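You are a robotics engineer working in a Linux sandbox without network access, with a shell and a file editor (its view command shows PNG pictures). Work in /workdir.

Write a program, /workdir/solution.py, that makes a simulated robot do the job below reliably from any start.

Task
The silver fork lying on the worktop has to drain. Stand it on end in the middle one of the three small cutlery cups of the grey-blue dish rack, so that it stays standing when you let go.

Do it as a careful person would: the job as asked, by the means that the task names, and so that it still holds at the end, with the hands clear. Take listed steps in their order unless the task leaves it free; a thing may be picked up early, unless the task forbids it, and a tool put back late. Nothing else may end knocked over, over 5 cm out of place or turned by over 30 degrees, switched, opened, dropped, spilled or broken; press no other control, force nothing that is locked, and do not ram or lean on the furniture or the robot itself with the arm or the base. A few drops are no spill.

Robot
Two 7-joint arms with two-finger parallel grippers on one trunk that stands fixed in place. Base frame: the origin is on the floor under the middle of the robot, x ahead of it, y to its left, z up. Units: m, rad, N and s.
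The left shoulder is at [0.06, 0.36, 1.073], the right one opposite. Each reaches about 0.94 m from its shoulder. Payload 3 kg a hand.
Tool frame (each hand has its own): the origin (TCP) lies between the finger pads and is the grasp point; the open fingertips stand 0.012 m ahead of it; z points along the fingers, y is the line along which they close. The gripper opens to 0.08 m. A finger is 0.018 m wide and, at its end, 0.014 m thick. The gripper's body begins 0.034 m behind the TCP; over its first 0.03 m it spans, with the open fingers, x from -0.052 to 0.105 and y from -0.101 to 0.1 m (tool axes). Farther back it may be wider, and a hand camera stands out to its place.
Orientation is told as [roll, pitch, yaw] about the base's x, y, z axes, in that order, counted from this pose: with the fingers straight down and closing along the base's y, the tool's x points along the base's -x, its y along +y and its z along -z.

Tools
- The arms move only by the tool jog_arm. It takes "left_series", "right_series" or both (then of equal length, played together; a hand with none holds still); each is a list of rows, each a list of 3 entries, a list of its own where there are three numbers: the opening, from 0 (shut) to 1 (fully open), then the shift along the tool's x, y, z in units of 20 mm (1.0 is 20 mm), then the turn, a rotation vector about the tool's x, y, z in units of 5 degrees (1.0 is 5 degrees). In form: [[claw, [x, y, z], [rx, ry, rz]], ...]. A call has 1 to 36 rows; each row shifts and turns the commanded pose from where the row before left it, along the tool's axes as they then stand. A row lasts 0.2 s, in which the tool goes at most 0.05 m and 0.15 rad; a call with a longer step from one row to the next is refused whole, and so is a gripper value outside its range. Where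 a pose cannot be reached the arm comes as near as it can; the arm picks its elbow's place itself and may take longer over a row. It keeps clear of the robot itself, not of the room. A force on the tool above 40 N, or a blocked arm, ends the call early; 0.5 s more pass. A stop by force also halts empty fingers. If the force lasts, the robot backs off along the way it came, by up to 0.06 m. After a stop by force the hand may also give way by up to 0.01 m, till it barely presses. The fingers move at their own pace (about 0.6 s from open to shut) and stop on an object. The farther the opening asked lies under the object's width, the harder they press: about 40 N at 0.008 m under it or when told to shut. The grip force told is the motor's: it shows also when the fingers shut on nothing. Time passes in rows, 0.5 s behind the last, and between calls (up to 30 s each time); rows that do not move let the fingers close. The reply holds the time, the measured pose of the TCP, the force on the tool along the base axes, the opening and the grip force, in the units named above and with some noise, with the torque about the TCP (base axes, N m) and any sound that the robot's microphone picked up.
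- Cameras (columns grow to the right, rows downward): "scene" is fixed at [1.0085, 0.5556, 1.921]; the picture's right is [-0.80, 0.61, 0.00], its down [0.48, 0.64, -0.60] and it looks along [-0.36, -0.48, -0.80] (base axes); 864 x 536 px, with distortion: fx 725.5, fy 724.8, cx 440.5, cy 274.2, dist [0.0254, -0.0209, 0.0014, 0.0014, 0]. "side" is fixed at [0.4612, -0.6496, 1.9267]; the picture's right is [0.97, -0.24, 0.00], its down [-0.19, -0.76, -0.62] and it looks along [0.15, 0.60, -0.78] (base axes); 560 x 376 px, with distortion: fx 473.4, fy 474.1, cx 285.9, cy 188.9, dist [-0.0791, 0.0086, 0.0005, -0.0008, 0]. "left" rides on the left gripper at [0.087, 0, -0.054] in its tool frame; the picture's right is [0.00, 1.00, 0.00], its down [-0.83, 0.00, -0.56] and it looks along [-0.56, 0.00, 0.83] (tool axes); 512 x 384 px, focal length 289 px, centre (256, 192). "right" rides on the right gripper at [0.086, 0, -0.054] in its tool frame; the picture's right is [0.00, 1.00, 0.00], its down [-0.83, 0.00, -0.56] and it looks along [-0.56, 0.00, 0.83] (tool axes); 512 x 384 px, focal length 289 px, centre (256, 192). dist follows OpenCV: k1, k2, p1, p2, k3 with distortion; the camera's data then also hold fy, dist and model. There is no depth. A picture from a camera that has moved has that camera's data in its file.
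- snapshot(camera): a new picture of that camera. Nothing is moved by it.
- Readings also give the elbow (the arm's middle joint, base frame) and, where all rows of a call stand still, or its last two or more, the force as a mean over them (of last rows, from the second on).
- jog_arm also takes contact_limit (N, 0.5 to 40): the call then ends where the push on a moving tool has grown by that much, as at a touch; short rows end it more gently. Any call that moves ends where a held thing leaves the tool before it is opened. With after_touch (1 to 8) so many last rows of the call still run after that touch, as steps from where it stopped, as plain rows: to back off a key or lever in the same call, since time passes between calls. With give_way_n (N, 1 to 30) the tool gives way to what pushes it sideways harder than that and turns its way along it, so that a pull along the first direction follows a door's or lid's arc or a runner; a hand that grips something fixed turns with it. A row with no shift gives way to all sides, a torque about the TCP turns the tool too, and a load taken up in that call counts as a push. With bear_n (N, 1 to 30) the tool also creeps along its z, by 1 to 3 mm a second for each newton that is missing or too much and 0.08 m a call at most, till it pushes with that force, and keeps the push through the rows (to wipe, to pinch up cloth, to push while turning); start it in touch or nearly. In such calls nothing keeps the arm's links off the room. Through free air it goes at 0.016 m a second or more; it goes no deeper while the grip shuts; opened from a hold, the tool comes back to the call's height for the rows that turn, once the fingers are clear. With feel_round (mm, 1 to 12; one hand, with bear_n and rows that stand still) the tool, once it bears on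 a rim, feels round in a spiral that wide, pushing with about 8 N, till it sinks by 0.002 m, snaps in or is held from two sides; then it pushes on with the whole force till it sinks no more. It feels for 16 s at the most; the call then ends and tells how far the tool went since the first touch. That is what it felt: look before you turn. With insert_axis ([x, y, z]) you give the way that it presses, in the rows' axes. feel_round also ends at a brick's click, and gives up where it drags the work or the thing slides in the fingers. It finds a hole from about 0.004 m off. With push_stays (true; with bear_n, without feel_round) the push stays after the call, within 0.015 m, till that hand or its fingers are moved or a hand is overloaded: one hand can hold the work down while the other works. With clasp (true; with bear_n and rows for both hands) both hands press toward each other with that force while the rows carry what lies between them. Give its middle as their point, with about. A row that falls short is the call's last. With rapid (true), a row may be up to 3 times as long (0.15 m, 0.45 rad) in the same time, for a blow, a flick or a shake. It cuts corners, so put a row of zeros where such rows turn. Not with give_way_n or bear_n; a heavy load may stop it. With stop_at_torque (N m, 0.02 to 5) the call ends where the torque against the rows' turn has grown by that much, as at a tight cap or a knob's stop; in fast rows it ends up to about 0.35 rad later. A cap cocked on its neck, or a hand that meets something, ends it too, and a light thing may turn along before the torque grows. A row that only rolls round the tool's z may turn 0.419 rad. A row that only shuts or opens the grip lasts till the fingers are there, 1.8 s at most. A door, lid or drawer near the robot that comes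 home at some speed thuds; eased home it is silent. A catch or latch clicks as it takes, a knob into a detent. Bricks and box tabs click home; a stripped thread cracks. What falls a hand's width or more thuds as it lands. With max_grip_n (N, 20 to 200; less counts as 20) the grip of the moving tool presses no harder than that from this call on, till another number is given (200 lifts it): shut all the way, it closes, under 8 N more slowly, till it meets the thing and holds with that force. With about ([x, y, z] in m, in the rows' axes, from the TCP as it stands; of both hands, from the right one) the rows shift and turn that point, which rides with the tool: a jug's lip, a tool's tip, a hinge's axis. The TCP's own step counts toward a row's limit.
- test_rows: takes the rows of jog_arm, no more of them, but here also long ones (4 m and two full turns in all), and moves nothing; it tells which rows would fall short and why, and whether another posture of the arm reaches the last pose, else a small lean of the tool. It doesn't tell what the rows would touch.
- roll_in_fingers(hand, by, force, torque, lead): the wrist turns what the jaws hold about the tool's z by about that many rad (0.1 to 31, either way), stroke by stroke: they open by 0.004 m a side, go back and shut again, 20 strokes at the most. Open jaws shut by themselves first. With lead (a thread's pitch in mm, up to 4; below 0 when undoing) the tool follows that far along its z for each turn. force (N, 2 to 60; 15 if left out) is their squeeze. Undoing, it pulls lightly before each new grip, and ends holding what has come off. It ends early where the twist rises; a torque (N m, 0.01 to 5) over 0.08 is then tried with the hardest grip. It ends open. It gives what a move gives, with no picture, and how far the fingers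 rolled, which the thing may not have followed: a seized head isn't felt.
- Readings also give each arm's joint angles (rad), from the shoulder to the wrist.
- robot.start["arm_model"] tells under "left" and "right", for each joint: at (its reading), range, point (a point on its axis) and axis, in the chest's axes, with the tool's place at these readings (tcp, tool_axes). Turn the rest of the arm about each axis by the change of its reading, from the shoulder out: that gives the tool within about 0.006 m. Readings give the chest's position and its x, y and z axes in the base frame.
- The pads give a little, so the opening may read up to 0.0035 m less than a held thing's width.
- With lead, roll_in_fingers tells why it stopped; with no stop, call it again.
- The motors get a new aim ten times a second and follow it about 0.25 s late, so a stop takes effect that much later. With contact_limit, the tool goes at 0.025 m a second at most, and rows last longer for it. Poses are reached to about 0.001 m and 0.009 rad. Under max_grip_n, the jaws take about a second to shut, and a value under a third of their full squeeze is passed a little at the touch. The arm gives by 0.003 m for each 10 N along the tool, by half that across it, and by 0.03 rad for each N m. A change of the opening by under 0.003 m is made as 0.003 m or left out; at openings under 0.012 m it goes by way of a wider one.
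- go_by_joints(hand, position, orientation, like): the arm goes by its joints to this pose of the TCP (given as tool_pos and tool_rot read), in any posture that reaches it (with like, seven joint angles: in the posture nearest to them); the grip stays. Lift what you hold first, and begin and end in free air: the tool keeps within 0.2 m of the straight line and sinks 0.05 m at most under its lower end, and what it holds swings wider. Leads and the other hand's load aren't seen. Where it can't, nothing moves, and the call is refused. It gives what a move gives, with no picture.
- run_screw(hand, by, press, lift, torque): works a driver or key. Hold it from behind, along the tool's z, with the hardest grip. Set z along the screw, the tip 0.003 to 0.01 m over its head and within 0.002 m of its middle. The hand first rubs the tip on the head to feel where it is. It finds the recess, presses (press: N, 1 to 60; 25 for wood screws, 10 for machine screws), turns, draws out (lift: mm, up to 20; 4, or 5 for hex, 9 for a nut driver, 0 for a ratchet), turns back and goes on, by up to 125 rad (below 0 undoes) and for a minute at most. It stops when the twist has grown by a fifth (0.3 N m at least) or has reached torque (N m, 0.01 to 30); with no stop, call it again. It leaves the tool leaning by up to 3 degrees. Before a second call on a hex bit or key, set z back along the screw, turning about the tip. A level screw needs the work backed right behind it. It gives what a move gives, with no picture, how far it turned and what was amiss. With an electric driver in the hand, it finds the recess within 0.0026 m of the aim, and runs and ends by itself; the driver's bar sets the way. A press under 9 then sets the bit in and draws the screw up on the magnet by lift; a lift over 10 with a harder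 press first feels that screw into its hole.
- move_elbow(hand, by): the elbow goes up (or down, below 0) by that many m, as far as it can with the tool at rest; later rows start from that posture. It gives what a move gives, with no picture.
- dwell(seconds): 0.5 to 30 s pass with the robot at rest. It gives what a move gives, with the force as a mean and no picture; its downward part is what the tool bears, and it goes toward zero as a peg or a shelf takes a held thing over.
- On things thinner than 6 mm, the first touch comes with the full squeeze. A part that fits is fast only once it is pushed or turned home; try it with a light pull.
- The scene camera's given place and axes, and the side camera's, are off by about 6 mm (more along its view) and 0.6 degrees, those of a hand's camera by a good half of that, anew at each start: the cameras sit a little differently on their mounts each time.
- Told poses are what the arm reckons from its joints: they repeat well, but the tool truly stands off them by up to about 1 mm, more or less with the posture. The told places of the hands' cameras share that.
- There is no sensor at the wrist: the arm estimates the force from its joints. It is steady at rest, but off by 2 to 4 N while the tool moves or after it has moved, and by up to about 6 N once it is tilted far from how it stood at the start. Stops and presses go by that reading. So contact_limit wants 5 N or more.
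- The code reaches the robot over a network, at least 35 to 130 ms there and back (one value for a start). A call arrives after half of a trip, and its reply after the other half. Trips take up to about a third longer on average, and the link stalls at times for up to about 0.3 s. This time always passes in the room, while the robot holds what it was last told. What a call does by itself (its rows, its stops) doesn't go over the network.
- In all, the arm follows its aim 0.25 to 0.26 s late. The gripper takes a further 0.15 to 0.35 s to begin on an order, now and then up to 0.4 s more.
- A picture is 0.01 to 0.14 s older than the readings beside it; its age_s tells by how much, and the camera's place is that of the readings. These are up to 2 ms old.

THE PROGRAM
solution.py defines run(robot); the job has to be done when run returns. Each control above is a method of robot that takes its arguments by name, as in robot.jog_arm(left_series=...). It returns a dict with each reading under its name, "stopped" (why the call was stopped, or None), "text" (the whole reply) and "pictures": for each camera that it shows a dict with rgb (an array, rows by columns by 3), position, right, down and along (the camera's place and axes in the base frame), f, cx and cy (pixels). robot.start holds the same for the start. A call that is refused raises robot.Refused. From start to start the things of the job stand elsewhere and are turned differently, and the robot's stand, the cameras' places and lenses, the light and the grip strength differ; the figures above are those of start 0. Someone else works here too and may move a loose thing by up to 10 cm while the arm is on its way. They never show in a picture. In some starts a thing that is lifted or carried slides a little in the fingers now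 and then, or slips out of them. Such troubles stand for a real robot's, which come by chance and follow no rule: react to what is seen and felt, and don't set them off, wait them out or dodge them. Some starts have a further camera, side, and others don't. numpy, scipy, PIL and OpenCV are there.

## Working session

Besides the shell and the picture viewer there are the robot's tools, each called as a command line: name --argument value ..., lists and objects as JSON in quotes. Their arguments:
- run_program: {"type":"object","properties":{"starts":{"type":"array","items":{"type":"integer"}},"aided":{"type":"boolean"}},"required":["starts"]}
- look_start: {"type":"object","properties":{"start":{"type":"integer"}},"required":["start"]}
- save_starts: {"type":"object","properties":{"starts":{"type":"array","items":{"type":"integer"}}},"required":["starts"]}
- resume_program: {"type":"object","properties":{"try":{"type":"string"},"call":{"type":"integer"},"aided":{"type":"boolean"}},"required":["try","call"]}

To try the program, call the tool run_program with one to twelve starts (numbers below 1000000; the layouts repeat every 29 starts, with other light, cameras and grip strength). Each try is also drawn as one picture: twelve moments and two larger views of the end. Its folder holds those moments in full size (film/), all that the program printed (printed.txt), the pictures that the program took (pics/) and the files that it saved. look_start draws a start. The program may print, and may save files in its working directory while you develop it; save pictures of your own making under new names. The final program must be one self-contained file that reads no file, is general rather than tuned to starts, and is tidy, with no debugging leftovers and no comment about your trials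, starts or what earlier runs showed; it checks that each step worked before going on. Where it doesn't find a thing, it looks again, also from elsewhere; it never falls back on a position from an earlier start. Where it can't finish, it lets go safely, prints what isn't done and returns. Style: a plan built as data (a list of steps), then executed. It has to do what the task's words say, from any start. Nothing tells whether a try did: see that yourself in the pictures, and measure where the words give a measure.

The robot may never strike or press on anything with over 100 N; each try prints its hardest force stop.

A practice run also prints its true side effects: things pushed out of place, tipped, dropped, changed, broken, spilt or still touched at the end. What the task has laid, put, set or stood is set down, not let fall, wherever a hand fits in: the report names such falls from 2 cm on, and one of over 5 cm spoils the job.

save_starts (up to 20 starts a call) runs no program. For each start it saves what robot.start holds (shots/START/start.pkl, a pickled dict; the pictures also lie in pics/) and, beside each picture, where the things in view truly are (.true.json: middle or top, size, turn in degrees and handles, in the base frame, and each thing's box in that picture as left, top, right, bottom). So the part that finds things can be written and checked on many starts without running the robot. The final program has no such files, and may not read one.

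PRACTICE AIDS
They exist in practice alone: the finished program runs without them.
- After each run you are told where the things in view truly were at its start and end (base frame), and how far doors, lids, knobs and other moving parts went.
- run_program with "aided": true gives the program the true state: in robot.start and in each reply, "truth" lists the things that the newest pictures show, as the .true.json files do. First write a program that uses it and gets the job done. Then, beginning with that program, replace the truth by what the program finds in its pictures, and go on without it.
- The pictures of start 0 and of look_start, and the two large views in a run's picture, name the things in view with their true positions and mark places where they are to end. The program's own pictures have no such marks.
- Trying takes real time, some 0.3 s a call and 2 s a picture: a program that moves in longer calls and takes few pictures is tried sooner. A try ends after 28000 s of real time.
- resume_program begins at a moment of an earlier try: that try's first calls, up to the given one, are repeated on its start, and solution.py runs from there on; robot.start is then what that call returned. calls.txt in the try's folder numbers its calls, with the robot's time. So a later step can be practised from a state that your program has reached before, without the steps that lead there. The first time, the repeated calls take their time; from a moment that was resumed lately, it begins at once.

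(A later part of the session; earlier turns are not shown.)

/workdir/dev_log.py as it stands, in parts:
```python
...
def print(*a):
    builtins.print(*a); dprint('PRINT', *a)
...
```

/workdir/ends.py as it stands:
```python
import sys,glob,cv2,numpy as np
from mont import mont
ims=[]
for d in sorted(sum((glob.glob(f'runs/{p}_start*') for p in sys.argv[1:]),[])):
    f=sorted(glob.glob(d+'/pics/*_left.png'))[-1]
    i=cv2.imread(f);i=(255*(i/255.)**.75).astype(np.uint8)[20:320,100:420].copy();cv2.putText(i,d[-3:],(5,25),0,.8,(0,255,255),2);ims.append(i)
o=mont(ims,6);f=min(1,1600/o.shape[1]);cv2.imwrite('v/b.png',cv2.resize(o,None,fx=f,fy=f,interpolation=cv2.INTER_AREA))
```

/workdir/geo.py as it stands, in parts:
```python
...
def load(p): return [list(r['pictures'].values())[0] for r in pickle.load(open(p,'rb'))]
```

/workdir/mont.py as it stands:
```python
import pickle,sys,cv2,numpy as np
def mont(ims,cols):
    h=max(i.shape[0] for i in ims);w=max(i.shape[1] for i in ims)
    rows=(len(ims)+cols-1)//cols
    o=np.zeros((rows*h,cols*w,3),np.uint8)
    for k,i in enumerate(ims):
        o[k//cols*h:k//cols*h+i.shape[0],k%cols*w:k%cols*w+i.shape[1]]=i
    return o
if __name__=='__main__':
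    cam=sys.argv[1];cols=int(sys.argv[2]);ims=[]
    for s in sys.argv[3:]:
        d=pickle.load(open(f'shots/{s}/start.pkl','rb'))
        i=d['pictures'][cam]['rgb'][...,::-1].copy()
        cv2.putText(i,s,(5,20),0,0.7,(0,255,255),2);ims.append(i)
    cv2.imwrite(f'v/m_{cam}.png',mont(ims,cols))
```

View /workdir/v/a.png

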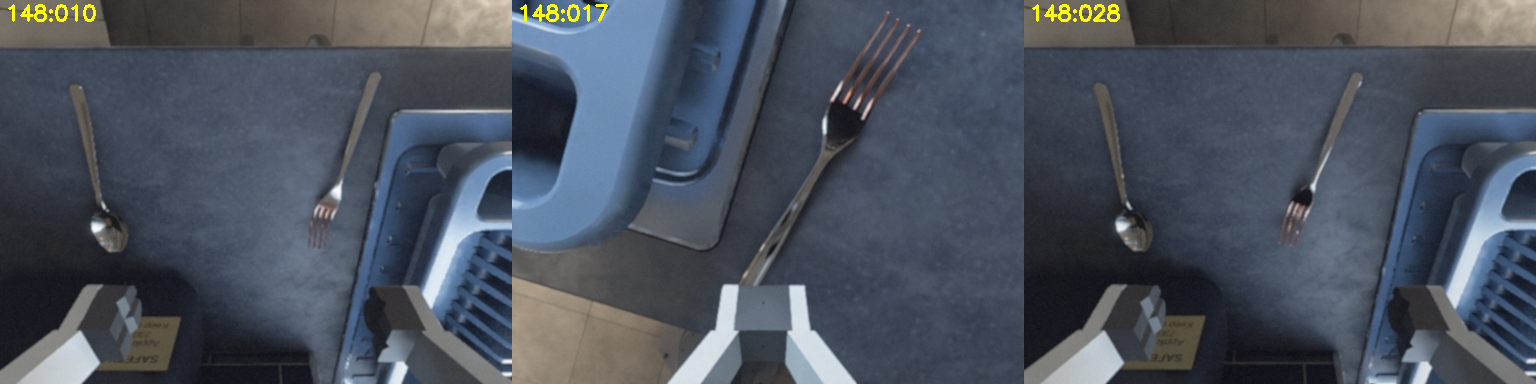

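run_program --starts '[172,173,174,175,176,177,178,179,180,181,182,183]'

```text
start 172: the program ran to its end; ended at 247 s after 140 calls; force stops 0; side effects: none; picture: runs/032_start172/film.png
truly, at the start (base frame, m): fork middle [0.741, -0.17, 0.911], turned 71.0 degrees; second cutlery cup top [0.648, 0.176, 0.903], turned -90.0 degrees; spoon middle [0.67, -0.3, 0.909], turned 0.0 degrees; toaster middle [0.882, -0.345, 0.993], turned -90.0 degrees; dish rack middle [0.854, 0.181, 0.943], turned -90.0 degrees; waste knob middle [0.649, 0.501, 0.91], turned to 70.0 degrees (shut 0.0, open 70.0)
truly, at the end (base frame, m): fork middle [0.668, 0.181, 0.996], turned -172.0 degrees; second cutlery cup top [0.648, 0.176, 0.903], turned -90.0 degrees; dish rack middle [0.854, 0.181, 0.943], turned -90.0 degrees; waste knob middle [0.649, 0.501, 0.91], turned to 70.0 degrees (shut 0.0, open 70.0)
truly, parts that move: waste knob turns from 0 (shut) to 70 (open) degrees: 70 at the start, 70 to 70 on the way, 70 at the end; right pan cupboard door turns from 0 (shut) to 88 (open) degrees: 0 at the start, 0 to 0 on the way, 0 at the end
Setback: the fork slipped out of the fingers.
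Setback: the fork slipped out of the fingers.
The fork stands in the middle cup.

start 173: the program ran to its end; ended at 57 s after 37 calls; force stops 0; side effects: none; picture: runs/032_start173/film.png
truly, at the start (base frame, m): fork middle [0.664, -0.124, 0.911], turned 89.0 degrees; second cutlery cup top [0.698, 0.176, 0.903], turned -90.0 degrees; spoon middle [0.72, -0.3, 0.909], turned 0.0 degrees; waste knob middle [0.699, 0.501, 0.91], turned to 70.0 degrees (shut 0.0, open 70.0); toaster middle [0.932, -0.345, 0.993], turned -90.0 degrees; toaster lever middle [0.932, -0.397, 1.011], slid to -0.0 (shut 0.0, open 0.056); dish rack middle [0.904, 0.181, 0.943], turned -90.0 degrees
truly, at the end (base frame, m): fork middle [0.718, 0.181, 0.996], turned -171.0 degrees; dish rack middle [0.904, 0.181, 0.943], turned -90.0 degrees
truly, parts that move: waste knob turns from 0 (shut) to 70 (open) degrees: 70 at the start, 70 to 70 on the way, 70 at the end; toaster lever slides from 0 (shut) to 56 (open) mm: -0 at the start, -0 to -0 on the way, -0 at the end; right pan cupboard door turns from 0 (shut) to 88 (open) degrees: 0 at the start, 0 to 0 on the way, 0 at the end
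The fork stands in the middle cup.

start 174: the program ran to its end; ended at 146 s after 88 calls; force stops 0; side effects: none; picture: runs/032_start174/film.png
truly, at the start (base frame, m): fork middle [0.714, -0.128, 0.911], turned 91.0 degrees; second cutlery cup top [0.748, 0.176, 0.903], turned -90.0 degrees; spoon middle [0.77, -0.3, 0.909], turned 0.0 degrees; toaster middle [0.982, -0.345, 0.993], turned -90.0 degrees; waste knob middle [0.749, 0.501, 0.91], turned to 70.0 degrees (shut 0.0, open 70.0)
truly, at the end (base frame, m): fork middle [0.768, 0.179, 0.996], turned -173.0 degrees; second cutlery cup top [0.748, 0.176, 0.903], turned -90.0 degrees; dish rack middle [0.954, 0.181, 0.943], turned -90.0 degrees; waste knob middle [0.749, 0.501, 0.91], turned to 70.0 degrees (shut 0.0, open 70.0)
truly, parts that move: waste knob turns from 0 (shut) to 70 (open) degrees: 70 at the start, 70 to 70 on the way, 70 at the end; right pan cupboard door turns from 0 (shut) to 88 (open) degrees: 0 at the start, 0 to 0 on the way, 0 at the end
Setback: the fork slipped out of the fingers.
Setback: the fork is no longer where it lay.
The fork stands in the middle cup.

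start 175: the program ran to its end; ended at 52 s after 37 calls; force stops 0; side effects: none; picture: runs/032_start175/film.png
truly, at the start (base frame, m): fork middle [0.611, -0.04, 0.911], turned 124.0 degrees; second cutlery cup top [0.648, 0.226, 0.903], turned -90.0 degrees; spoon middle [0.67, -0.25, 0.909], turned 0.0 degrees; toaster middle [0.882, -0.295, 0.993], turned -90.0 degrees; toaster lever middle [0.882, -0.347, 1.011], slid to -0.0 (shut 0.0, open 0.056); waste knob middle [0.649, 0.551, 0.91], turned to 70.0 degrees (shut 0.0, open 70.0); dish rack middle [0.854, 0.231, 0.943], turned -90.0 degrees
truly, at the end (base frame, m): fork middle [0.668, 0.23, 0.996], turned -175.0 degrees; second cutlery cup top [0.648, 0.226, 0.903], turned -90.0 degrees; dish rack middle [0.854, 0.231, 0.943], turned -90.0 degrees
truly, parts that move: toaster lever slides from 0 (shut) to 56 (open) mm: -0 at the start, -0 to -0 on the way, -0 at the end; waste knob turns from 0 (shut) to 70 (open) degrees: 70 at the start, 70 to 70 on the way, 70 at the end
The fork stands in the middle cup.

start 176: the program ran to its end; ended at 50 s after 37 calls; force stops 0; side effects: none; picture: runs/032_start176/film.png
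truly, at the start (base frame, m): fork middle [0.666, -0.216, 0.911], turned 176.0 degrees; second cutlery cup top [0.698, 0.176, 0.903], turned -90.0 degrees; spoon middle [0.72, -0.3, 0.909], turned 0.0 degrees; toaster middle [0.932, -0.345, 0.993], turned -90.0 degrees; toaster lever middle [0.932, -0.396, 1.011], slid to -0.0 (shut 0.0, open 0.056)
truly, at the end (base frame, m): fork middle [0.718, 0.18, 0.996], turned -173.0 degrees; dish rack middle [0.904, 0.182, 0.943], turned -90.0 degrees; waste knob middle [0.699, 0.501, 0.91], turned to 70.0 degrees (shut 0.0, open 70.0)
truly, parts that move: toaster lever slides from 0 (shut) to 56 (open) mm: -0 at the start, -0 to -0 on the way, -0 at the end; waste knob turns from 0 (shut) to 70 (open) degrees: 70 at the start, 70 to 70 on the way, 70 at the end; right pan cupboard door turns from 0 (shut) to 88 (open) degrees: 0 at the start, 0 to 0 on the way, 0 at the end
The fork stands in the middle cup.

start 177: the program ran to its end; ended at 101 s after 60 calls; force stops 0; side effects: none; picture: runs/032_start177/film.png
truly, at the start (base frame, m): fork middle [0.661, 0.009, 0.911], turned -12.0 degrees; second cutlery cup top [0.648, 0.226, 0.903], turned -90.0 degrees; spoon middle [0.67, -0.25, 0.909], turned 0.0 degrees; toaster middle [0.882, -0.295, 0.993], turned -90.0 degrees
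truly, at the end (base frame, m): fork middle [0.668, 0.231, 0.996], turned -175.0 degrees; second cutlery cup top [0.648, 0.226, 0.903], turned -90.0 degrees; dish rack middle [0.854, 0.231, 0.943], turned -90.0 degrees; waste knob middle [0.649, 0.551, 0.91], turned to 70.0 degrees (shut 0.0, open 70.0)
truly, parts that move: waste knob turns from 0 (shut) to 70 (open) degrees: 70 at the start, 70 to 70 on the way, 70 at the end
The fork stands in the middle cup.

start 178: the program ran to its end; ended at 173 s after 105 calls; force stops 0; side effects: none; picture: runs/032_start178/film.png
truly, at the start (base frame, m): fork middle [0.704, -0.139, 0.911], turned 103.0 degrees; second cutlery cup top [0.698, 0.176, 0.903], turned -90.0 degrees; waste knob middle [0.699, 0.501, 0.91], turned to 70.0 degrees (shut 0.0, open 70.0); spoon middle [0.72, -0.3, 0.909], turned 0.0 degrees; dish rack middle [0.904, 0.181, 0.943], turned -90.0 degrees
truly, at the end (base frame, m): fork middle [0.718, 0.176, 0.996], turned 180.0 degrees; dish rack middle [0.904, 0.181, 0.943], turned -90.0 degrees; waste knob middle [0.699, 0.501, 0.91], turned to 70.0 degrees (shut 0.0, open 70.0)
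truly, parts that move: waste knob turns from 0 (shut) to 70 (open) degrees: 70 at the start, 70 to 70 on the way, 70 at the end; toaster lever slides from 0 (shut) to 56 (open) mm: -0 at the start, -0 to -0 on the way, -0 at the end; right pan cupboard door turns from 0 (shut) to 88 (open) degrees: 0 at the start, 0 to 0 on the way, 0 at the end
Setback: the fork is no longer where it lay.
Setback: the fork slipped out of the fingers.
Setback: the fork slipped out of the fingers.
Setback: the fork slipped out of the fingers.
The fork stands in the middle cup.

start 179: the program ran to its end; ended at 105 s after 67 calls; force stops 0; side effects: none; picture: runs/032_start179/film.png
truly, at the start (base frame, m): fork middle [0.773, -0.094, 0.911], turned -67.0 degrees; second cutlery cup top [0.648, 0.176, 0.903], turned -90.0 degrees; spoon middle [0.67, -0.3, 0.909], turned 0.0 degrees; toaster middle [0.882, -0.345, 0.993], turned -90.0 degrees; toaster lever middle [0.882, -0.396, 1.011], slid to -0.0 (shut 0.0, open 0.056); waste knob middle [0.649, 0.501, 0.91], turned to 70.0 degrees (shut 0.0, open 70.0); dish rack middle [0.854, 0.182, 0.943], turned -90.0 degrees
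truly, at the end (base frame, m): fork middle [0.668, 0.176, 0.996], turned -173.0 degrees; second cutlery cup top [0.648, 0.177, 0.903], turned -90.0 degrees; dish rack middle [0.854, 0.182, 0.943], turned -90.0 degrees; waste knob middle [0.649, 0.501, 0.91], turned to 70.0 degrees (shut 0.0, open 70.0)
truly, parts that move: toaster lever slides from 0 (shut) to 56 (open) mm: -0 at the start, -0 to -0 on the way, -0 at the end; waste knob turns from 0 (shut) to 70 (open) degrees: 70 at the start, 70 to 70 on the way, 70 at the end
Setback: the fork is no longer where it lay.
Setback: the fork slipped out of the fingers.
The fork stands in the middle cup.

start 180: the program ran to its end; ended at 71 s after 45 calls; force stops 0; side effects: none; picture: runs/032_start180/film.png
truly, at the start (base frame, m): fork middle [0.868, -0.122, 0.911], turned -14.0 degrees; second cutlery cup top [0.748, 0.176, 0.903], turned -90.0 degrees; spoon middle [0.77, -0.3, 0.909], turned 0.0 degrees; toaster middle [0.982, -0.345, 0.993], turned -90.0 degrees; toaster lever middle [0.982, -0.397, 1.011], slid to -0.0 (shut 0.0, open 0.056); waste knob middle [0.749, 0.501, 0.91], turned to 70.0 degrees (shut 0.0, open 70.0); dish rack middle [0.954, 0.181, 0.943], turned -90.0 degrees
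truly, at the end (base frame, m): fork middle [0.768, 0.179, 0.996], turned -175.0 degrees; dish rack middle [0.954, 0.181, 0.943], turned -90.0 degrees; waste knob middle [0.749, 0.501, 0.91], turned to 70.0 degrees (shut 0.0, open 70.0)
truly, parts that move: toaster lever slides from 0 (shut) to 56 (open) mm: -0 at the start, -0 to -0 on the way, -0 at the end; waste knob turns from 0 (shut) to 70 (open) degrees: 70 at the start, 70 to 70 on the way, 70 at the end
The fork stands in the middle cup.

start 181: the program ran to its end; ended at 69 s after 43 calls; force stops 0; side effects: none; picture: runs/032_start181/film.png
truly, at the start (base frame, m): fork middle [0.8, -0.073, 0.911], turned 41.0 degrees; second cutlery cup top [0.698, 0.176, 0.903], turned -90.0 degrees; waste knob middle [0.699, 0.501, 0.91], turned to 70.0 degrees (shut 0.0, open 70.0); spoon middle [0.72, -0.3, 0.909], turned 0.0 degrees; dish rack middle [0.904, 0.181, 0.943], turned -90.0 degrees
truly, at the end (base frame, m): fork middle [0.718, 0.18, 0.996], turned -175.0 degrees; second cutlery cup top [0.698, 0.176, 0.903], turned -90.0 degrees; dish rack middle [0.904, 0.181, 0.943], turned -90.0 degrees; waste knob middle [0.699, 0.501, 0.91], turned to 70.0 degrees (shut 0.0, open 70.0)
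truly, parts that move: waste knob turns from 0 (shut) to 70 (open) degrees: 70 at the start, 70 to 70 on the way, 70 at the end
The fork stands in the middle cup.

start 182: the program ran to its end; ended at 97 s after 63 calls; force stops 0; side effects: none; picture: runs/032_start182/film.png
truly, at the start (base frame, m): fork middle [0.677, 0.006, 0.911], turned -159.0 degrees; second cutlery cup top [0.698, 0.226, 0.903], turned -90.0 degrees; spoon middle [0.72, -0.25, 0.909], turned 0.0 degrees; toaster middle [0.932, -0.295, 0.993], turned -90.0 degrees; toaster lever middle [0.932, -0.347, 1.011], slid to -0.0 (shut 0.0, open 0.056); waste knob middle [0.699, 0.551, 0.91], turned to 70.0 degrees (shut 0.0, open 70.0)
truly, at the end (base frame, m): fork middle [0.718, 0.228, 0.996], turned -173.0 degrees; second cutlery cup top [0.698, 0.226, 0.903], turned -90.0 degrees; dish rack middle [0.904, 0.231, 0.943], turned -90.0 degrees; waste knob middle [0.699, 0.551, 0.91], turned to 70.0 degrees (shut 0.0, open 70.0)
truly, parts that move: toaster lever slides from 0 (shut) to 56 (open) mm: -0 at the start, -0 to -0 on the way, -0 at the end; waste knob turns from 0 (shut) to 70 (open) degrees: 70 at the start, 70 to 70 on the way, 70 at the end; right pan cupboard door turns from 0 (shut) to 88 (open) degrees: 0 at the start, 0 to 0 on the way, 0 at the end
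The fork stands in the middle cup.

start 183: the program ran to its end; ended at 169 s after 101 calls; force stops 0; side effects: none; picture: runs/032_start183/film.png
truly, at the start (base frame, m): fork middle [0.727, -0.259, 0.911], turned -158.0 degrees; second cutlery cup top [0.698, 0.126, 0.903], turned -90.0 degrees; spoon middle [0.72, -0.35, 0.909], turned 0.0 degrees; dish rack middle [0.904, 0.132, 0.943], turned -90.0 degrees
truly, at the end (base frame, m): fork middle [0.718, 0.131, 0.996], turned -175.0 degrees; second cutlery cup top [0.698, 0.126, 0.903], turned -90.0 degrees; dish rack middle [0.904, 0.132, 0.943], turned -90.0 degrees; waste knob middle [0.699, 0.451, 0.91], turned to 70.0 degrees (shut 0.0, open 70.0)
truly, parts that move: waste knob turns from 0 (shut) to 70 (open) degrees: 70 at the start, 70 to 70 on the way, 70 at the end; toaster lever slides from 0 (shut) to 56 (open) mm: -0 at the start, -0 to -0 on the way, -0 at the end; right pan cupboard door turns from 0 (shut) to 88 (open) degrees: 0 at the start, 0 to 0 on the way, 0 at the end
Setback: the fork is no longer where it lay.
Setback: the fork slipped out of the fingers.
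Setback: the fork slipped out of the fingers.
The fork stands in the middle cup.
```

run_program --starts '[5003,17120,48211,90417,133333,250019,377777,461530,598001,704242,851234,999331]'

```text
start 5003: the program ran to its end; ended at 443 s after 244 calls; force stops 0; side effects: none; picture: runs/033_start5003/film.png
truly, at the start (base frame, m): fork middle [0.858, -0.116, 0.911], turned -171.0 degrees; second cutlery cup top [0.648, 0.226, 0.903], turned -90.0 degrees; spoon middle [0.67, -0.25, 0.909], turned 0.0 degrees; toaster middle [0.882, -0.295, 0.993], turned -90.0 degrees; dish rack middle [0.854, 0.231, 0.943], turned -90.0 degrees
truly, at the end (base frame, m): fork middle [0.668, 0.23, 0.996], turned -174.0 degrees; dish rack middle [0.854, 0.231, 0.943], turned -90.0 degrees; waste knob middle [0.649, 0.551, 0.91], turned to 70.0 degrees (shut 0.0, open 70.0)
truly, parts that move: waste knob turns from 0 (shut) to 70 (open) degrees: 70 at the start, 70 to 70 on the way, 70 at the end; right pan cupboard door turns from 0 (shut) to 88 (open) degrees: 0 at the start, 0 to 0 on the way, 0 at the end
Setback: the fork is no longer where it lay.
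Setback: the fork slipped out of the fingers.
Setback: the fork slipped out of the fingers.
Setback: the fork slipped out of the fingers.
Setback: the fork slipped out of the fingers.
Setback: the fork slipped out of the fingers.
The fork stands in the middle cup.

start 17120: the program ran to its end; ended at 58 s after 39 calls; force stops 0; side effects: none; picture: runs/033_start17120/film.png
truly, at the start (base frame, m): fork middle [0.649, -0.073, 0.911], turned -81.0 degrees; second cutlery cup top [0.648, 0.226, 0.903], turned -90.0 degrees; spoon middle [0.67, -0.25, 0.909], turned 0.0 degrees; waste knob middle [0.649, 0.551, 0.91], turned to 70.0 degrees (shut 0.0, open 70.0); toaster middle [0.882, -0.295, 0.993], turned -90.0 degrees; dish rack middle [0.854, 0.231, 0.943], turned -90.0 degrees; toaster lever middle [0.882, -0.347, 1.011], slid to -0.0 (shut 0.0, open 0.056)
truly, at the end (base frame, m): fork middle [0.668, 0.23, 0.996], turned -174.0 degrees; dish rack middle [0.854, 0.231, 0.943], turned -90.0 degrees
truly, parts that move: waste knob turns from 0 (shut) to 70 (open) degrees: 70 at the start, 70 to 70 on the way, 70 at the end; toaster lever slides from 0 (shut) to 56 (open) mm: -0 at the start, -0 to -0 on the way, -0 at the end
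The fork stands in the middle cup.

start 48211: the program ran to its end; ended at 197 s after 122 calls; force stops 0; side effects: none; picture: runs/033_start48211/film.png
truly, at the start (base frame, m): fork middle [0.732, -0.185, 0.911], turned 12.0 degrees; second cutlery cup top [0.698, 0.176, 0.903], turned -90.0 degrees; spoon middle [0.72, -0.3, 0.909], turned 0.0 degrees; waste knob middle [0.699, 0.501, 0.91], turned to 70.0 degrees (shut 0.0, open 70.0); toaster lever middle [0.932, -0.396, 1.011], slid to -0.0 (shut 0.0, open 0.056); toaster middle [0.932, -0.345, 0.993], turned -90.0 degrees; dish rack middle [0.904, 0.182, 0.943], turned -90.0 degrees; browning dial middle [0.932, -0.489, 0.945], turned to 60.0 degrees (shut 0.0, open 240.0)
truly, at the end (base frame, m): fork middle [0.718, 0.171, 0.997], turned 161.0 degrees; dish rack middle [0.904, 0.182, 0.943], turned -90.0 degrees
truly, parts that move: waste knob turns from 0 (shut) to 70 (open) degrees: 70 at the start, 70 to 70 on the way, 70 at the end; toaster lever slides from 0 (shut) to 56 (open) mm: -0 at the start, -0 to -0 on the way, -0 at the end; browning dial turns from 0 (shut) to 240 (open) degrees: 60 at the start, 60 to 60 on the way, 60 at the end; right pan cupboard door turns from 0 (shut) to 88 (open) degrees: 0 at the start, 0 to 0 on the way, 0 at the end
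Setback: the fork slipped out of the fingers.
Setback: the fork slipped out of the fingers.
Setback: the fork slipped out of the fingers.
Setback: the fork slipped out of the fingers.
The fork stands in the middle cup.

start 90417: the program ran to its end; ended at 164 s after 102 calls; force stops 0; side effects: none; picture: runs/033_start90417/film.png
truly, at the start (base frame, m): fork middle [0.726, -0.152, 0.911], turned 177.0 degrees; second cutlery cup top [0.648, 0.176, 0.903], turned -90.0 degrees; spoon middle [0.67, -0.3, 0.909], turned 0.0 degrees; dish rack middle [0.854, 0.181, 0.943], turned -90.0 degrees; waste knob middle [0.649, 0.501, 0.91], turned to 70.0 degrees (shut 0.0, open 70.0); toaster middle [0.882, -0.345, 0.993], turned -90.0 degrees; toaster lever middle [0.882, -0.397, 1.011], slid to -0.0 (shut 0.0, open 0.056)
truly, at the end (base frame, m): fork middle [0.668, 0.179, 0.996], turned -177.0 degrees; second cutlery cup top [0.648, 0.176, 0.903], turned -90.0 degrees; dish rack middle [0.854, 0.181, 0.943], turned -90.0 degrees
truly, parts that move: waste knob turns from 0 (shut) to 70 (open) degrees: 70 at the start, 70 to 70 on the way, 70 at the end; toaster lever slides from 0 (shut) to 56 (open) mm: -0 at the start, -0 to -0 on the way, -0 at the end
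Setback: the fork is no longer where it lay.
The fork stands in the middle cup.

start 133333: the program ran to its end; ended at 95 s after 63 calls; force stops 0; side effects: none; picture: runs/033_start133333/film.png
truly, at the start (base frame, m): fork middle [0.818, -0.119, 0.911], turned 153.0 degrees; second cutlery cup top [0.698, 0.176, 0.903], turned -90.0 degrees; waste knob middle [0.699, 0.501, 0.91], turned to 70.0 degrees (shut 0.0, open 70.0); spoon middle [0.72, -0.3, 0.909], turned 0.0 degrees; dish rack middle [0.904, 0.181, 0.943], turned -90.0 degrees
truly, at the end (base frame, m): fork middle [0.718, 0.179, 0.996], turned -173.0 degrees; dish rack middle [0.904, 0.181, 0.943], turned -90.0 degrees; waste knob middle [0.699, 0.501, 0.91], turned to 70.0 degrees (shut 0.0, open 70.0)
truly, parts that move: waste knob turns from 0 (shut) to 70 (open) degrees: 70 at the start, 70 to 70 on the way, 70 at the end
The fork stands in the middle cup.

start 250019: the program ran to its end; ended at 58 s after 39 calls; force stops 0; side effects: none; picture: runs/033_start250019/film.png
truly, at the start (base frame, m): fork middle [0.649, -0.073, 0.911], turned -81.0 degrees; second cutlery cup top [0.648, 0.226, 0.903], turned -90.0 degrees; spoon middle [0.67, -0.25, 0.909], turned 0.0 degrees; waste knob middle [0.649, 0.551, 0.91], turned to 70.0 degrees (shut 0.0, open 70.0); dish rack middle [0.854, 0.231, 0.943], turned -90.0 degrees; toaster middle [0.882, -0.295, 0.993], turned -90.0 degrees
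truly, at the end (base frame, m): fork middle [0.668, 0.231, 0.996], turned -173.0 degrees; second cutlery cup top [0.648, 0.226, 0.903], turned -90.0 degrees; dish rack middle [0.854, 0.231, 0.943], turned -90.0 degrees
truly, parts that move: waste knob turns from 0 (shut) to 70 (open) degrees: 70 at the start, 70 to 70 on the way, 70 at the end; toaster lever slides from 0 (shut) to 56 (open) mm: -0 at the start, -0 to -0 on the way, -0 at the end
The fork stands in the middle cup.

start 377777: the program ran to its end; ended at 157 s after 94 calls; force stops 0; side effects: none; picture: runs/033_start377777/film.png
truly, at the start (base frame, m): fork middle [0.658, -0.095, 0.911], turned -35.0 degrees; second cutlery cup top [0.698, 0.176, 0.903], turned -90.0 degrees; spoon middle [0.72, -0.3, 0.909], turned 0.0 degrees; waste knob middle [0.699, 0.501, 0.91], turned to 70.0 degrees (shut 0.0, open 70.0)
truly, at the end (base frame, m): fork middle [0.718, 0.18, 0.996], turned -172.0 degrees; second cutlery cup top [0.698, 0.176, 0.903], turned -90.0 degrees; dish rack middle [0.904, 0.181, 0.943], turned -90.0 degrees
truly, parts that move: waste knob turns from 0 (shut) to 70 (open) degrees: 70 at the start, 70 to 70 on the way, 70 at the end; toaster lever slides from 0 (shut) to 56 (open) mm: -0 at the start, -0 to -0 on the way, -0 at the end
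Setback: the fork is no longer where it lay.
The fork stands in the middle cup.

start 461530: the program ran to its end; ended at 120 s after 71 calls; force stops 0; side effects: none; picture: runs/033_start461530/film.png
truly, at the start (base frame, m): fork middle [0.726, -0.152, 0.911], turned 177.0 degrees; second cutlery cup top [0.648, 0.176, 0.903], turned -90.0 degrees; spoon middle [0.67, -0.3, 0.909], turned 0.0 degrees; toaster middle [0.882, -0.345, 0.993], turned -90.0 degrees; toaster lever middle [0.882, -0.396, 1.011], slid to -0.0 (shut 0.0, open 0.056); waste knob middle [0.649, 0.501, 0.91], turned to 70.0 degrees (shut 0.0, open 70.0); dish rack middle [0.854, 0.182, 0.943], turned -90.0 degrees
truly, at the end (base frame, m): fork middle [0.668, 0.18, 0.996], turned -174.0 degrees; dish rack middle [0.854, 0.181, 0.943], turned -90.0 degrees; waste knob middle [0.649, 0.501, 0.91], turned to 70.0 degrees (shut 0.0, open 70.0)
truly, parts that move: toaster lever slides from 0 (shut) to 56 (open) mm: -0 at the start, -0 to -0 on the way, -0 at the end; waste knob turns from 0 (shut) to 70 (open) degrees: 70 at the start, 70 to 70 on the way, 70 at the end
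The fork stands in the middle cup.

start 598001: the program ran to its end; ended at 119 s after 70 calls; force stops 0; side effects: none; picture: runs/033_start598001/film.png
truly, at the start (base frame, m): fork middle [0.654, -0.207, 0.911], turned -59.0 degrees; second cutlery cup top [0.648, 0.126, 0.903], turned -90.0 degrees; spoon middle [0.67, -0.35, 0.909], turned 0.0 degrees; waste knob middle [0.649, 0.451, 0.91], turned to 70.0 degrees (shut 0.0, open 70.0); dish rack middle [0.854, 0.132, 0.943], turned -90.0 degrees; toaster middle [0.882, -0.395, 0.993], turned -90.0 degrees
truly, at the end (base frame, m): fork middle [0.668, 0.128, 0.996], turned -175.0 degrees; second cutlery cup top [0.648, 0.127, 0.903], turned -90.0 degrees; dish rack middle [0.854, 0.132, 0.943], turned -90.0 degrees; waste knob middle [0.649, 0.451, 0.91], turned to 70.0 degrees (shut 0.0, open 70.0)
truly, parts that move: waste knob turns from 0 (shut) to 70 (open) degrees: 70 at the start, 70 to 70 on the way, 70 at the end
Setback: the fork is no longer where it lay.
The fork stands in the middle cup.

start 704242: the program ran to its end; ended at 127 s after 76 calls; force stops 0; side effects: none; picture: runs/033_start704242/film.png
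truly, at the start (base frame, m): fork middle [0.868, -0.122, 0.911], turned -14.0 degrees; second cutlery cup top [0.748, 0.176, 0.903], turned -90.0 degrees; spoon middle [0.77, -0.3, 0.909], turned 0.0 degrees; toaster middle [0.982, -0.345, 0.993], turned -90.0 degrees; toaster lever middle [0.982, -0.397, 1.011], slid to -0.0 (shut 0.0, open 0.056)
truly, at the end (base frame, m): fork middle [0.768, 0.18, 0.996], turned -175.0 degrees; second cutlery cup top [0.748, 0.176, 0.903], turned -90.0 degrees; dish rack middle [0.954, 0.181, 0.943], turned -90.0 degrees; waste knob middle [0.749, 0.501, 0.91], turned to 70.0 degrees (shut 0.0, open 70.0)
truly, parts that move: toaster lever slides from 0 (shut) to 56 (open) mm: -0 at the start, -0 to -0 on the way, -0 at the end; waste knob turns from 0 (shut) to 70 (open) degrees: 70 at the start, 70 to 70 on the way, 70 at the end
Setback: the fork slipped out of the fingers.
The fork stands in the middle cup.

start 851234: the program ran to its end; ended at 285 s after 164 calls; force stops 0; side effects: none; picture: runs/033_start851234/film.png
truly, at the start (base frame, m): fork middle [0.7, -0.151, 0.911], turned -64.0 degrees; second cutlery cup top [0.698, 0.126, 0.903], turned -90.0 degrees; waste knob middle [0.699, 0.451, 0.91], turned to 70.0 degrees (shut 0.0, open 70.0); dish rack middle [0.904, 0.132, 0.943], turned -90.0 degrees; spoon middle [0.72, -0.35, 0.909], turned 0.0 degrees; toaster middle [0.932, -0.395, 0.993], turned -90.0 degrees
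truly, at the end (base frame, m): fork middle [0.718, 0.13, 0.996], turned -175.0 degrees; second cutlery cup top [0.698, 0.127, 0.903], turned -90.0 degrees; dish rack middle [0.904, 0.132, 0.943], turned -90.0 degrees; waste knob middle [0.699, 0.451, 0.91], turned to 70.0 degrees (shut 0.0, open 70.0)
truly, parts that move: waste knob turns from 0 (shut) to 70 (open) degrees: 70 at the start, 70 to 70 on the way, 70 at the end; toaster lever slides from 0 (shut) to 56 (open) mm: -0 at the start, -0 to -0 on the way, -0 at the end
Setback: the fork slipped out of the fingers.
Setback: the fork slipped out of the fingers.
Setback: the fork slipped out of the fingers.
The fork stands in the middle cup.

start 999331: the program ran to its end; ended at 100 s after 63 calls; force stops 0; side effects: none; picture: runs/033_start999331/film.png
truly, at the start (base frame, m): fork middle [0.818, -0.119, 0.911], turned 153.0 degrees; second cutlery cup top [0.698, 0.176, 0.903], turned -90.0 degrees; spoon middle [0.72, -0.3, 0.909], turned 0.0 degrees; toaster middle [0.932, -0.345, 0.993], turned -90.0 degrees; dish rack middle [0.904, 0.181, 0.943], turned -90.0 degrees; waste knob middle [0.699, 0.501, 0.91], turned to 70.0 degrees (shut 0.0, open 70.0)
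truly, at the end (base frame, m): fork middle [0.718, 0.18, 0.996], turned -172.0 degrees; second cutlery cup top [0.698, 0.176, 0.903], turned -90.0 degrees; dish rack middle [0.904, 0.181, 0.943], turned -90.0 degrees; waste knob middle [0.699, 0.501, 0.91], turned to 70.0 degrees (shut 0.0, open 70.0)
truly, parts that move: waste knob turns from 0 (shut) to 70 (open) degrees: 70 at the start, 70 to 70 on the way, 70 at the end
The fork stands in the middle cup.
```

```bash
cd /workdir; for d in runs/03[0-3]_start*; do n=$(grep -c slipped $d/printed.txt); if [ $n -gt 0 ]; then echo "$d slips $n: $(tail -16 $d/calls.txt | awk '{printf "%s:%s ", $2, substr($4,1,2)}')"; fi; done; cat runs/03[0-3]_start*/printed.txt | sort | uniq -c; python ends.py 032 033
```

```text
runs/030_start150 slips 2: 114.0:go 115.4:go 116.8:go 118.1:go 119.5:go 120.9:go 120.9:sn 121.2:sn 122.9:jo 125.6:jo 128.4:jo 130.1:jo 131.9:jo 131.9:sn 132.7:go 132.8:sn 
runs/030_start152 slips 1: 133.3:go 134.8:go 136.4:go 137.9:go 139.4:go 139.5:sn 139.8:sn 141.7:jo 144.3:jo 147.1:jo 150.5:jo 152.1:jo 154.1:jo 154.2:sn 155.1:go 155.2:sn 
runs/030_start153 slips 2: 133.8:sn 136.3:go 137.6:go 138.9:go 140.1:go 141.3:go 142.6:go 142.7:sn 142.9:sn 144.8:jo 146.4:jo 148.0:jo 149.8:jo 149.9:sn 150.7:go 150.8:sn 
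runs/031_start171 slips 3: 161.4:go 162.8:go 164.2:go 165.5:go 166.9:go 168.2:go 168.3:sn 168.5:sn 170.2:jo 173.0:jo 174.9:jo 176.5:jo 178.4:jo 178.4:sn 179.3:go 179.3:sn 
runs/032_start172 slips 2: 226.5:go 227.7:go 228.9:go 230.1:go 231.5:go 231.6:sn 231.9:sn 233.8:jo 236.4:jo 239.2:jo 242.1:jo 243.7:jo 245.7:jo 245.9:sn 246.7:go 246.9:sn 
runs/032_start174 slips 1: 124.8:go 126.0:go 127.1:go 128.4:go 129.7:go 129.8:sn 130.1:sn 132.8:jo 135.4:jo 138.2:jo 141.7:jo 143.2:jo 145.2:jo 145.3:sn 146.3:go 146.4:sn 
runs/032_start178 slips 3: 152.5:go 153.7:go 154.9:go 156.0:go 157.3:go 157.3:sn 157.7:sn 159.8:jo 162.3:jo 165.1:jo 168.6:jo 170.1:jo 172.2:jo 172.3:sn 173.2:go 173.2:sn 
runs/032_start179 slips 1: 85.5:go 86.8:go 88.1:go 89.3:go 90.8:go 90.8:sn 91.2:sn 93.4:jo 95.9:jo 98.7:jo 101.3:jo 102.7:jo 104.5:jo 104.5:sn 105.3:go 105.3:sn 
runs/032_start183 slips 2: 148.1:go 149.4:go 150.6:go 151.8:go 153.1:go 153.2:sn 153.4:sn 155.6:jo 158.2:jo 160.9:jo 164.1:jo 165.6:jo 167.4:jo 167.5:sn 168.6:go 168.7:sn 
runs/033_start48211 slips 4: 176.3:sn 179.6:go 181.0:go 182.3:go 183.6:go 184.9:go 186.2:go 186.3:sn 186.7:sn 189.2:jo 192.1:jo 193.6:jo 195.6:jo 195.7:sn 196.6:go 196.7:sn 
runs/033_start5003 slips 5: 420.9:go 422.2:go 423.6:go 424.9:go 426.2:go 426.4:sn 426.7:sn 428.9:jo 431.8:jo 434.6:jo 437.9:jo 439.7:jo 441.8:jo 441.9:sn 442.8:go 442.9:sn 
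runs/033_start704242 slips 1: 106.0:go 107.4:go 108.8:go 110.1:go 111.5:go 111.6:sn 111.9:sn 114.1:jo 116.8:jo 119.6:jo 122.8:jo 124.3:jo 126.3:jo 126.4:sn 127.3:go 127.3:sn 
runs/033_start851234 slips 3: 263.1:go 264.6:go 266.1:go 267.5:go 269.0:go 269.1:sn 269.6:sn 271.8:jo 274.4:jo 277.3:jo 280.4:jo 281.8:jo 283.8:jo 284.0:sn 284.9:go 285.1:sn 
      1 Setback: the fingers did not meet the fork.
     13 Setback: the fork is no longer where it lay.
     30 Setback: the fork slipped out of the fingers.
     48 The fork stands in the middle cup.
```

View /workdir/v/b.png

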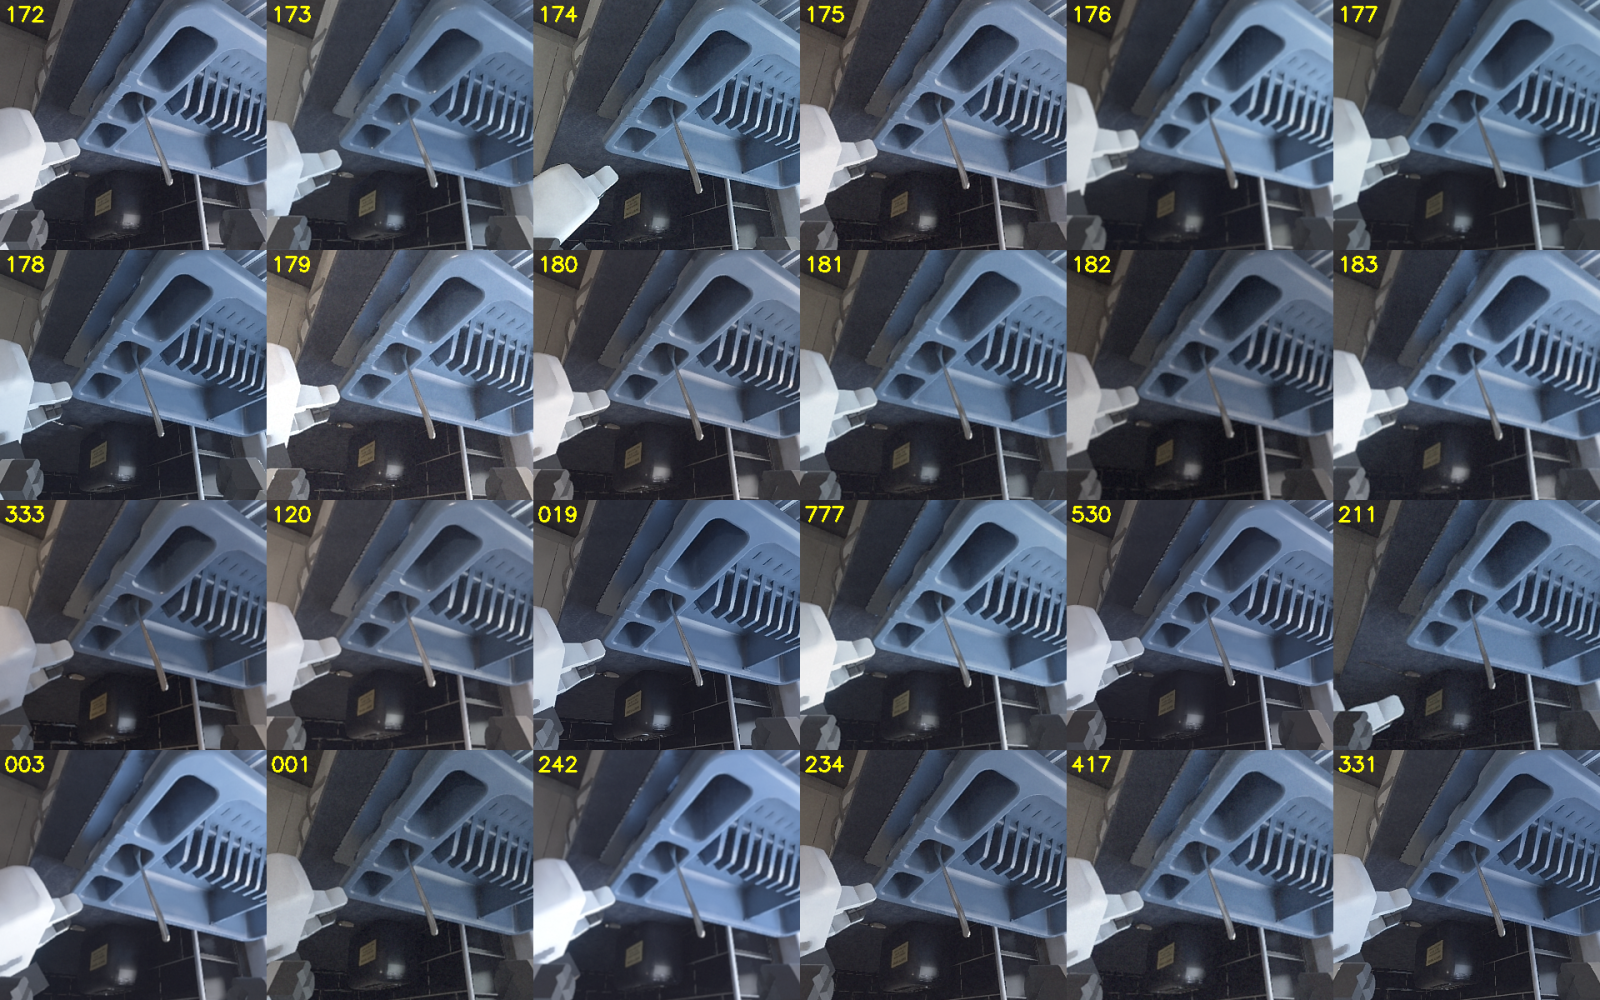

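```bash
cd /workdir; cat > t37.py <<'E'
import glob,json,numpy as np
for d in sorted(glob.glob('runs/03[0-3]_start*')):
    n=open(d+'/printed.txt').read().count('slipped')
    if not n: continue
    c=[l.split() for l in open(d+'/calls.txt')]
    s=''.join({'jog_arm':'j','go_by_joints':'g','snapshot':'S'}[x[3]] for x in c)
    j=json.load(open(sorted(glob.glob(d+'/pics/*_right.json'))[-1]))
    print(d[14:],n,'camera z at the end %.3f'%j['position'][2], s if d[14:] in('150','171','153','48211') else s[-14:])
E
python t37.py; md5sum solution.py final_v3.py; grep -n "#" solution.py | grep -iv "^[0-9]*:# -----" | grep -i "start\|trial\|run\b\|debug\|todo"; python -m pyflakes solution.py 2>&1 | head; wc -l solution.py
```

```text
150 2 camera z at the end 1.025 jgSgggSgSgSjggSjSjjjSjjSgjjjjSggSjggSjSjjjSjjjjjSggSjggSjSjjjSjjSggggggSSjjjjjSgS
152 1 camera z at the end 1.033 gggSSjjjjjjSgS
153 2 camera z at the end 1.108 jgSgggSgSgSjgSjSjjSgSgSjggSjSjjjSjjSgjjjjSggSjggSjSjjjSjjSgjjjSggSjggSjSjjjSjjSggggggSSjjjjSgS
171 3 camera z at the end 1.064 jgSgggSgSjggSjSjjjSjjSgjjjjSggSjggSjSjjjSjjjjjSggSjggSjSjjjSjjjjjSggSjggSjjjjjjSgggSgSjggSjSjjjSjjSggggggSSjjjjjSgS
172 2 camera z at the end 1.032 gggSSjjjjjjSgS
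174 1 camera z at the end 1.075 gggSSjjjjjjSgS
178 3 camera z at the end 1.018 gggSSjjjjjjSgS
179 1 camera z at the end 1.016 gggSSjjjjjjSgS
183 2 camera z at the end 1.029 gggSSjjjjjjSgS
48211 4 camera z at the end 1.090 jgSgggSgSjggggSjSjjjSjjSggjjSggSjgSjSjjjSjjSggjjjjSggSjggSjSjjjSjjSgjjSgSjggSjSjjjSjjSgjjjSggSjggSjSjjjSjjSggggggSSjjjjSgS
5003 5 camera z at the end 1.042 gggSSjjjjjjSgS
704242 1 camera z at the end 1.036 gggSSjjjjjjSgS
851234 3 camera z at the end 1.028 gggSSjjjjjjSgS
2829ba21f5eee5dc972488e221e3461f  solution.py
2829ba21f5eee5dc972488e221e3461f  final_v3.py
python3.13: No module named pyflakes
1186 solution.py
```

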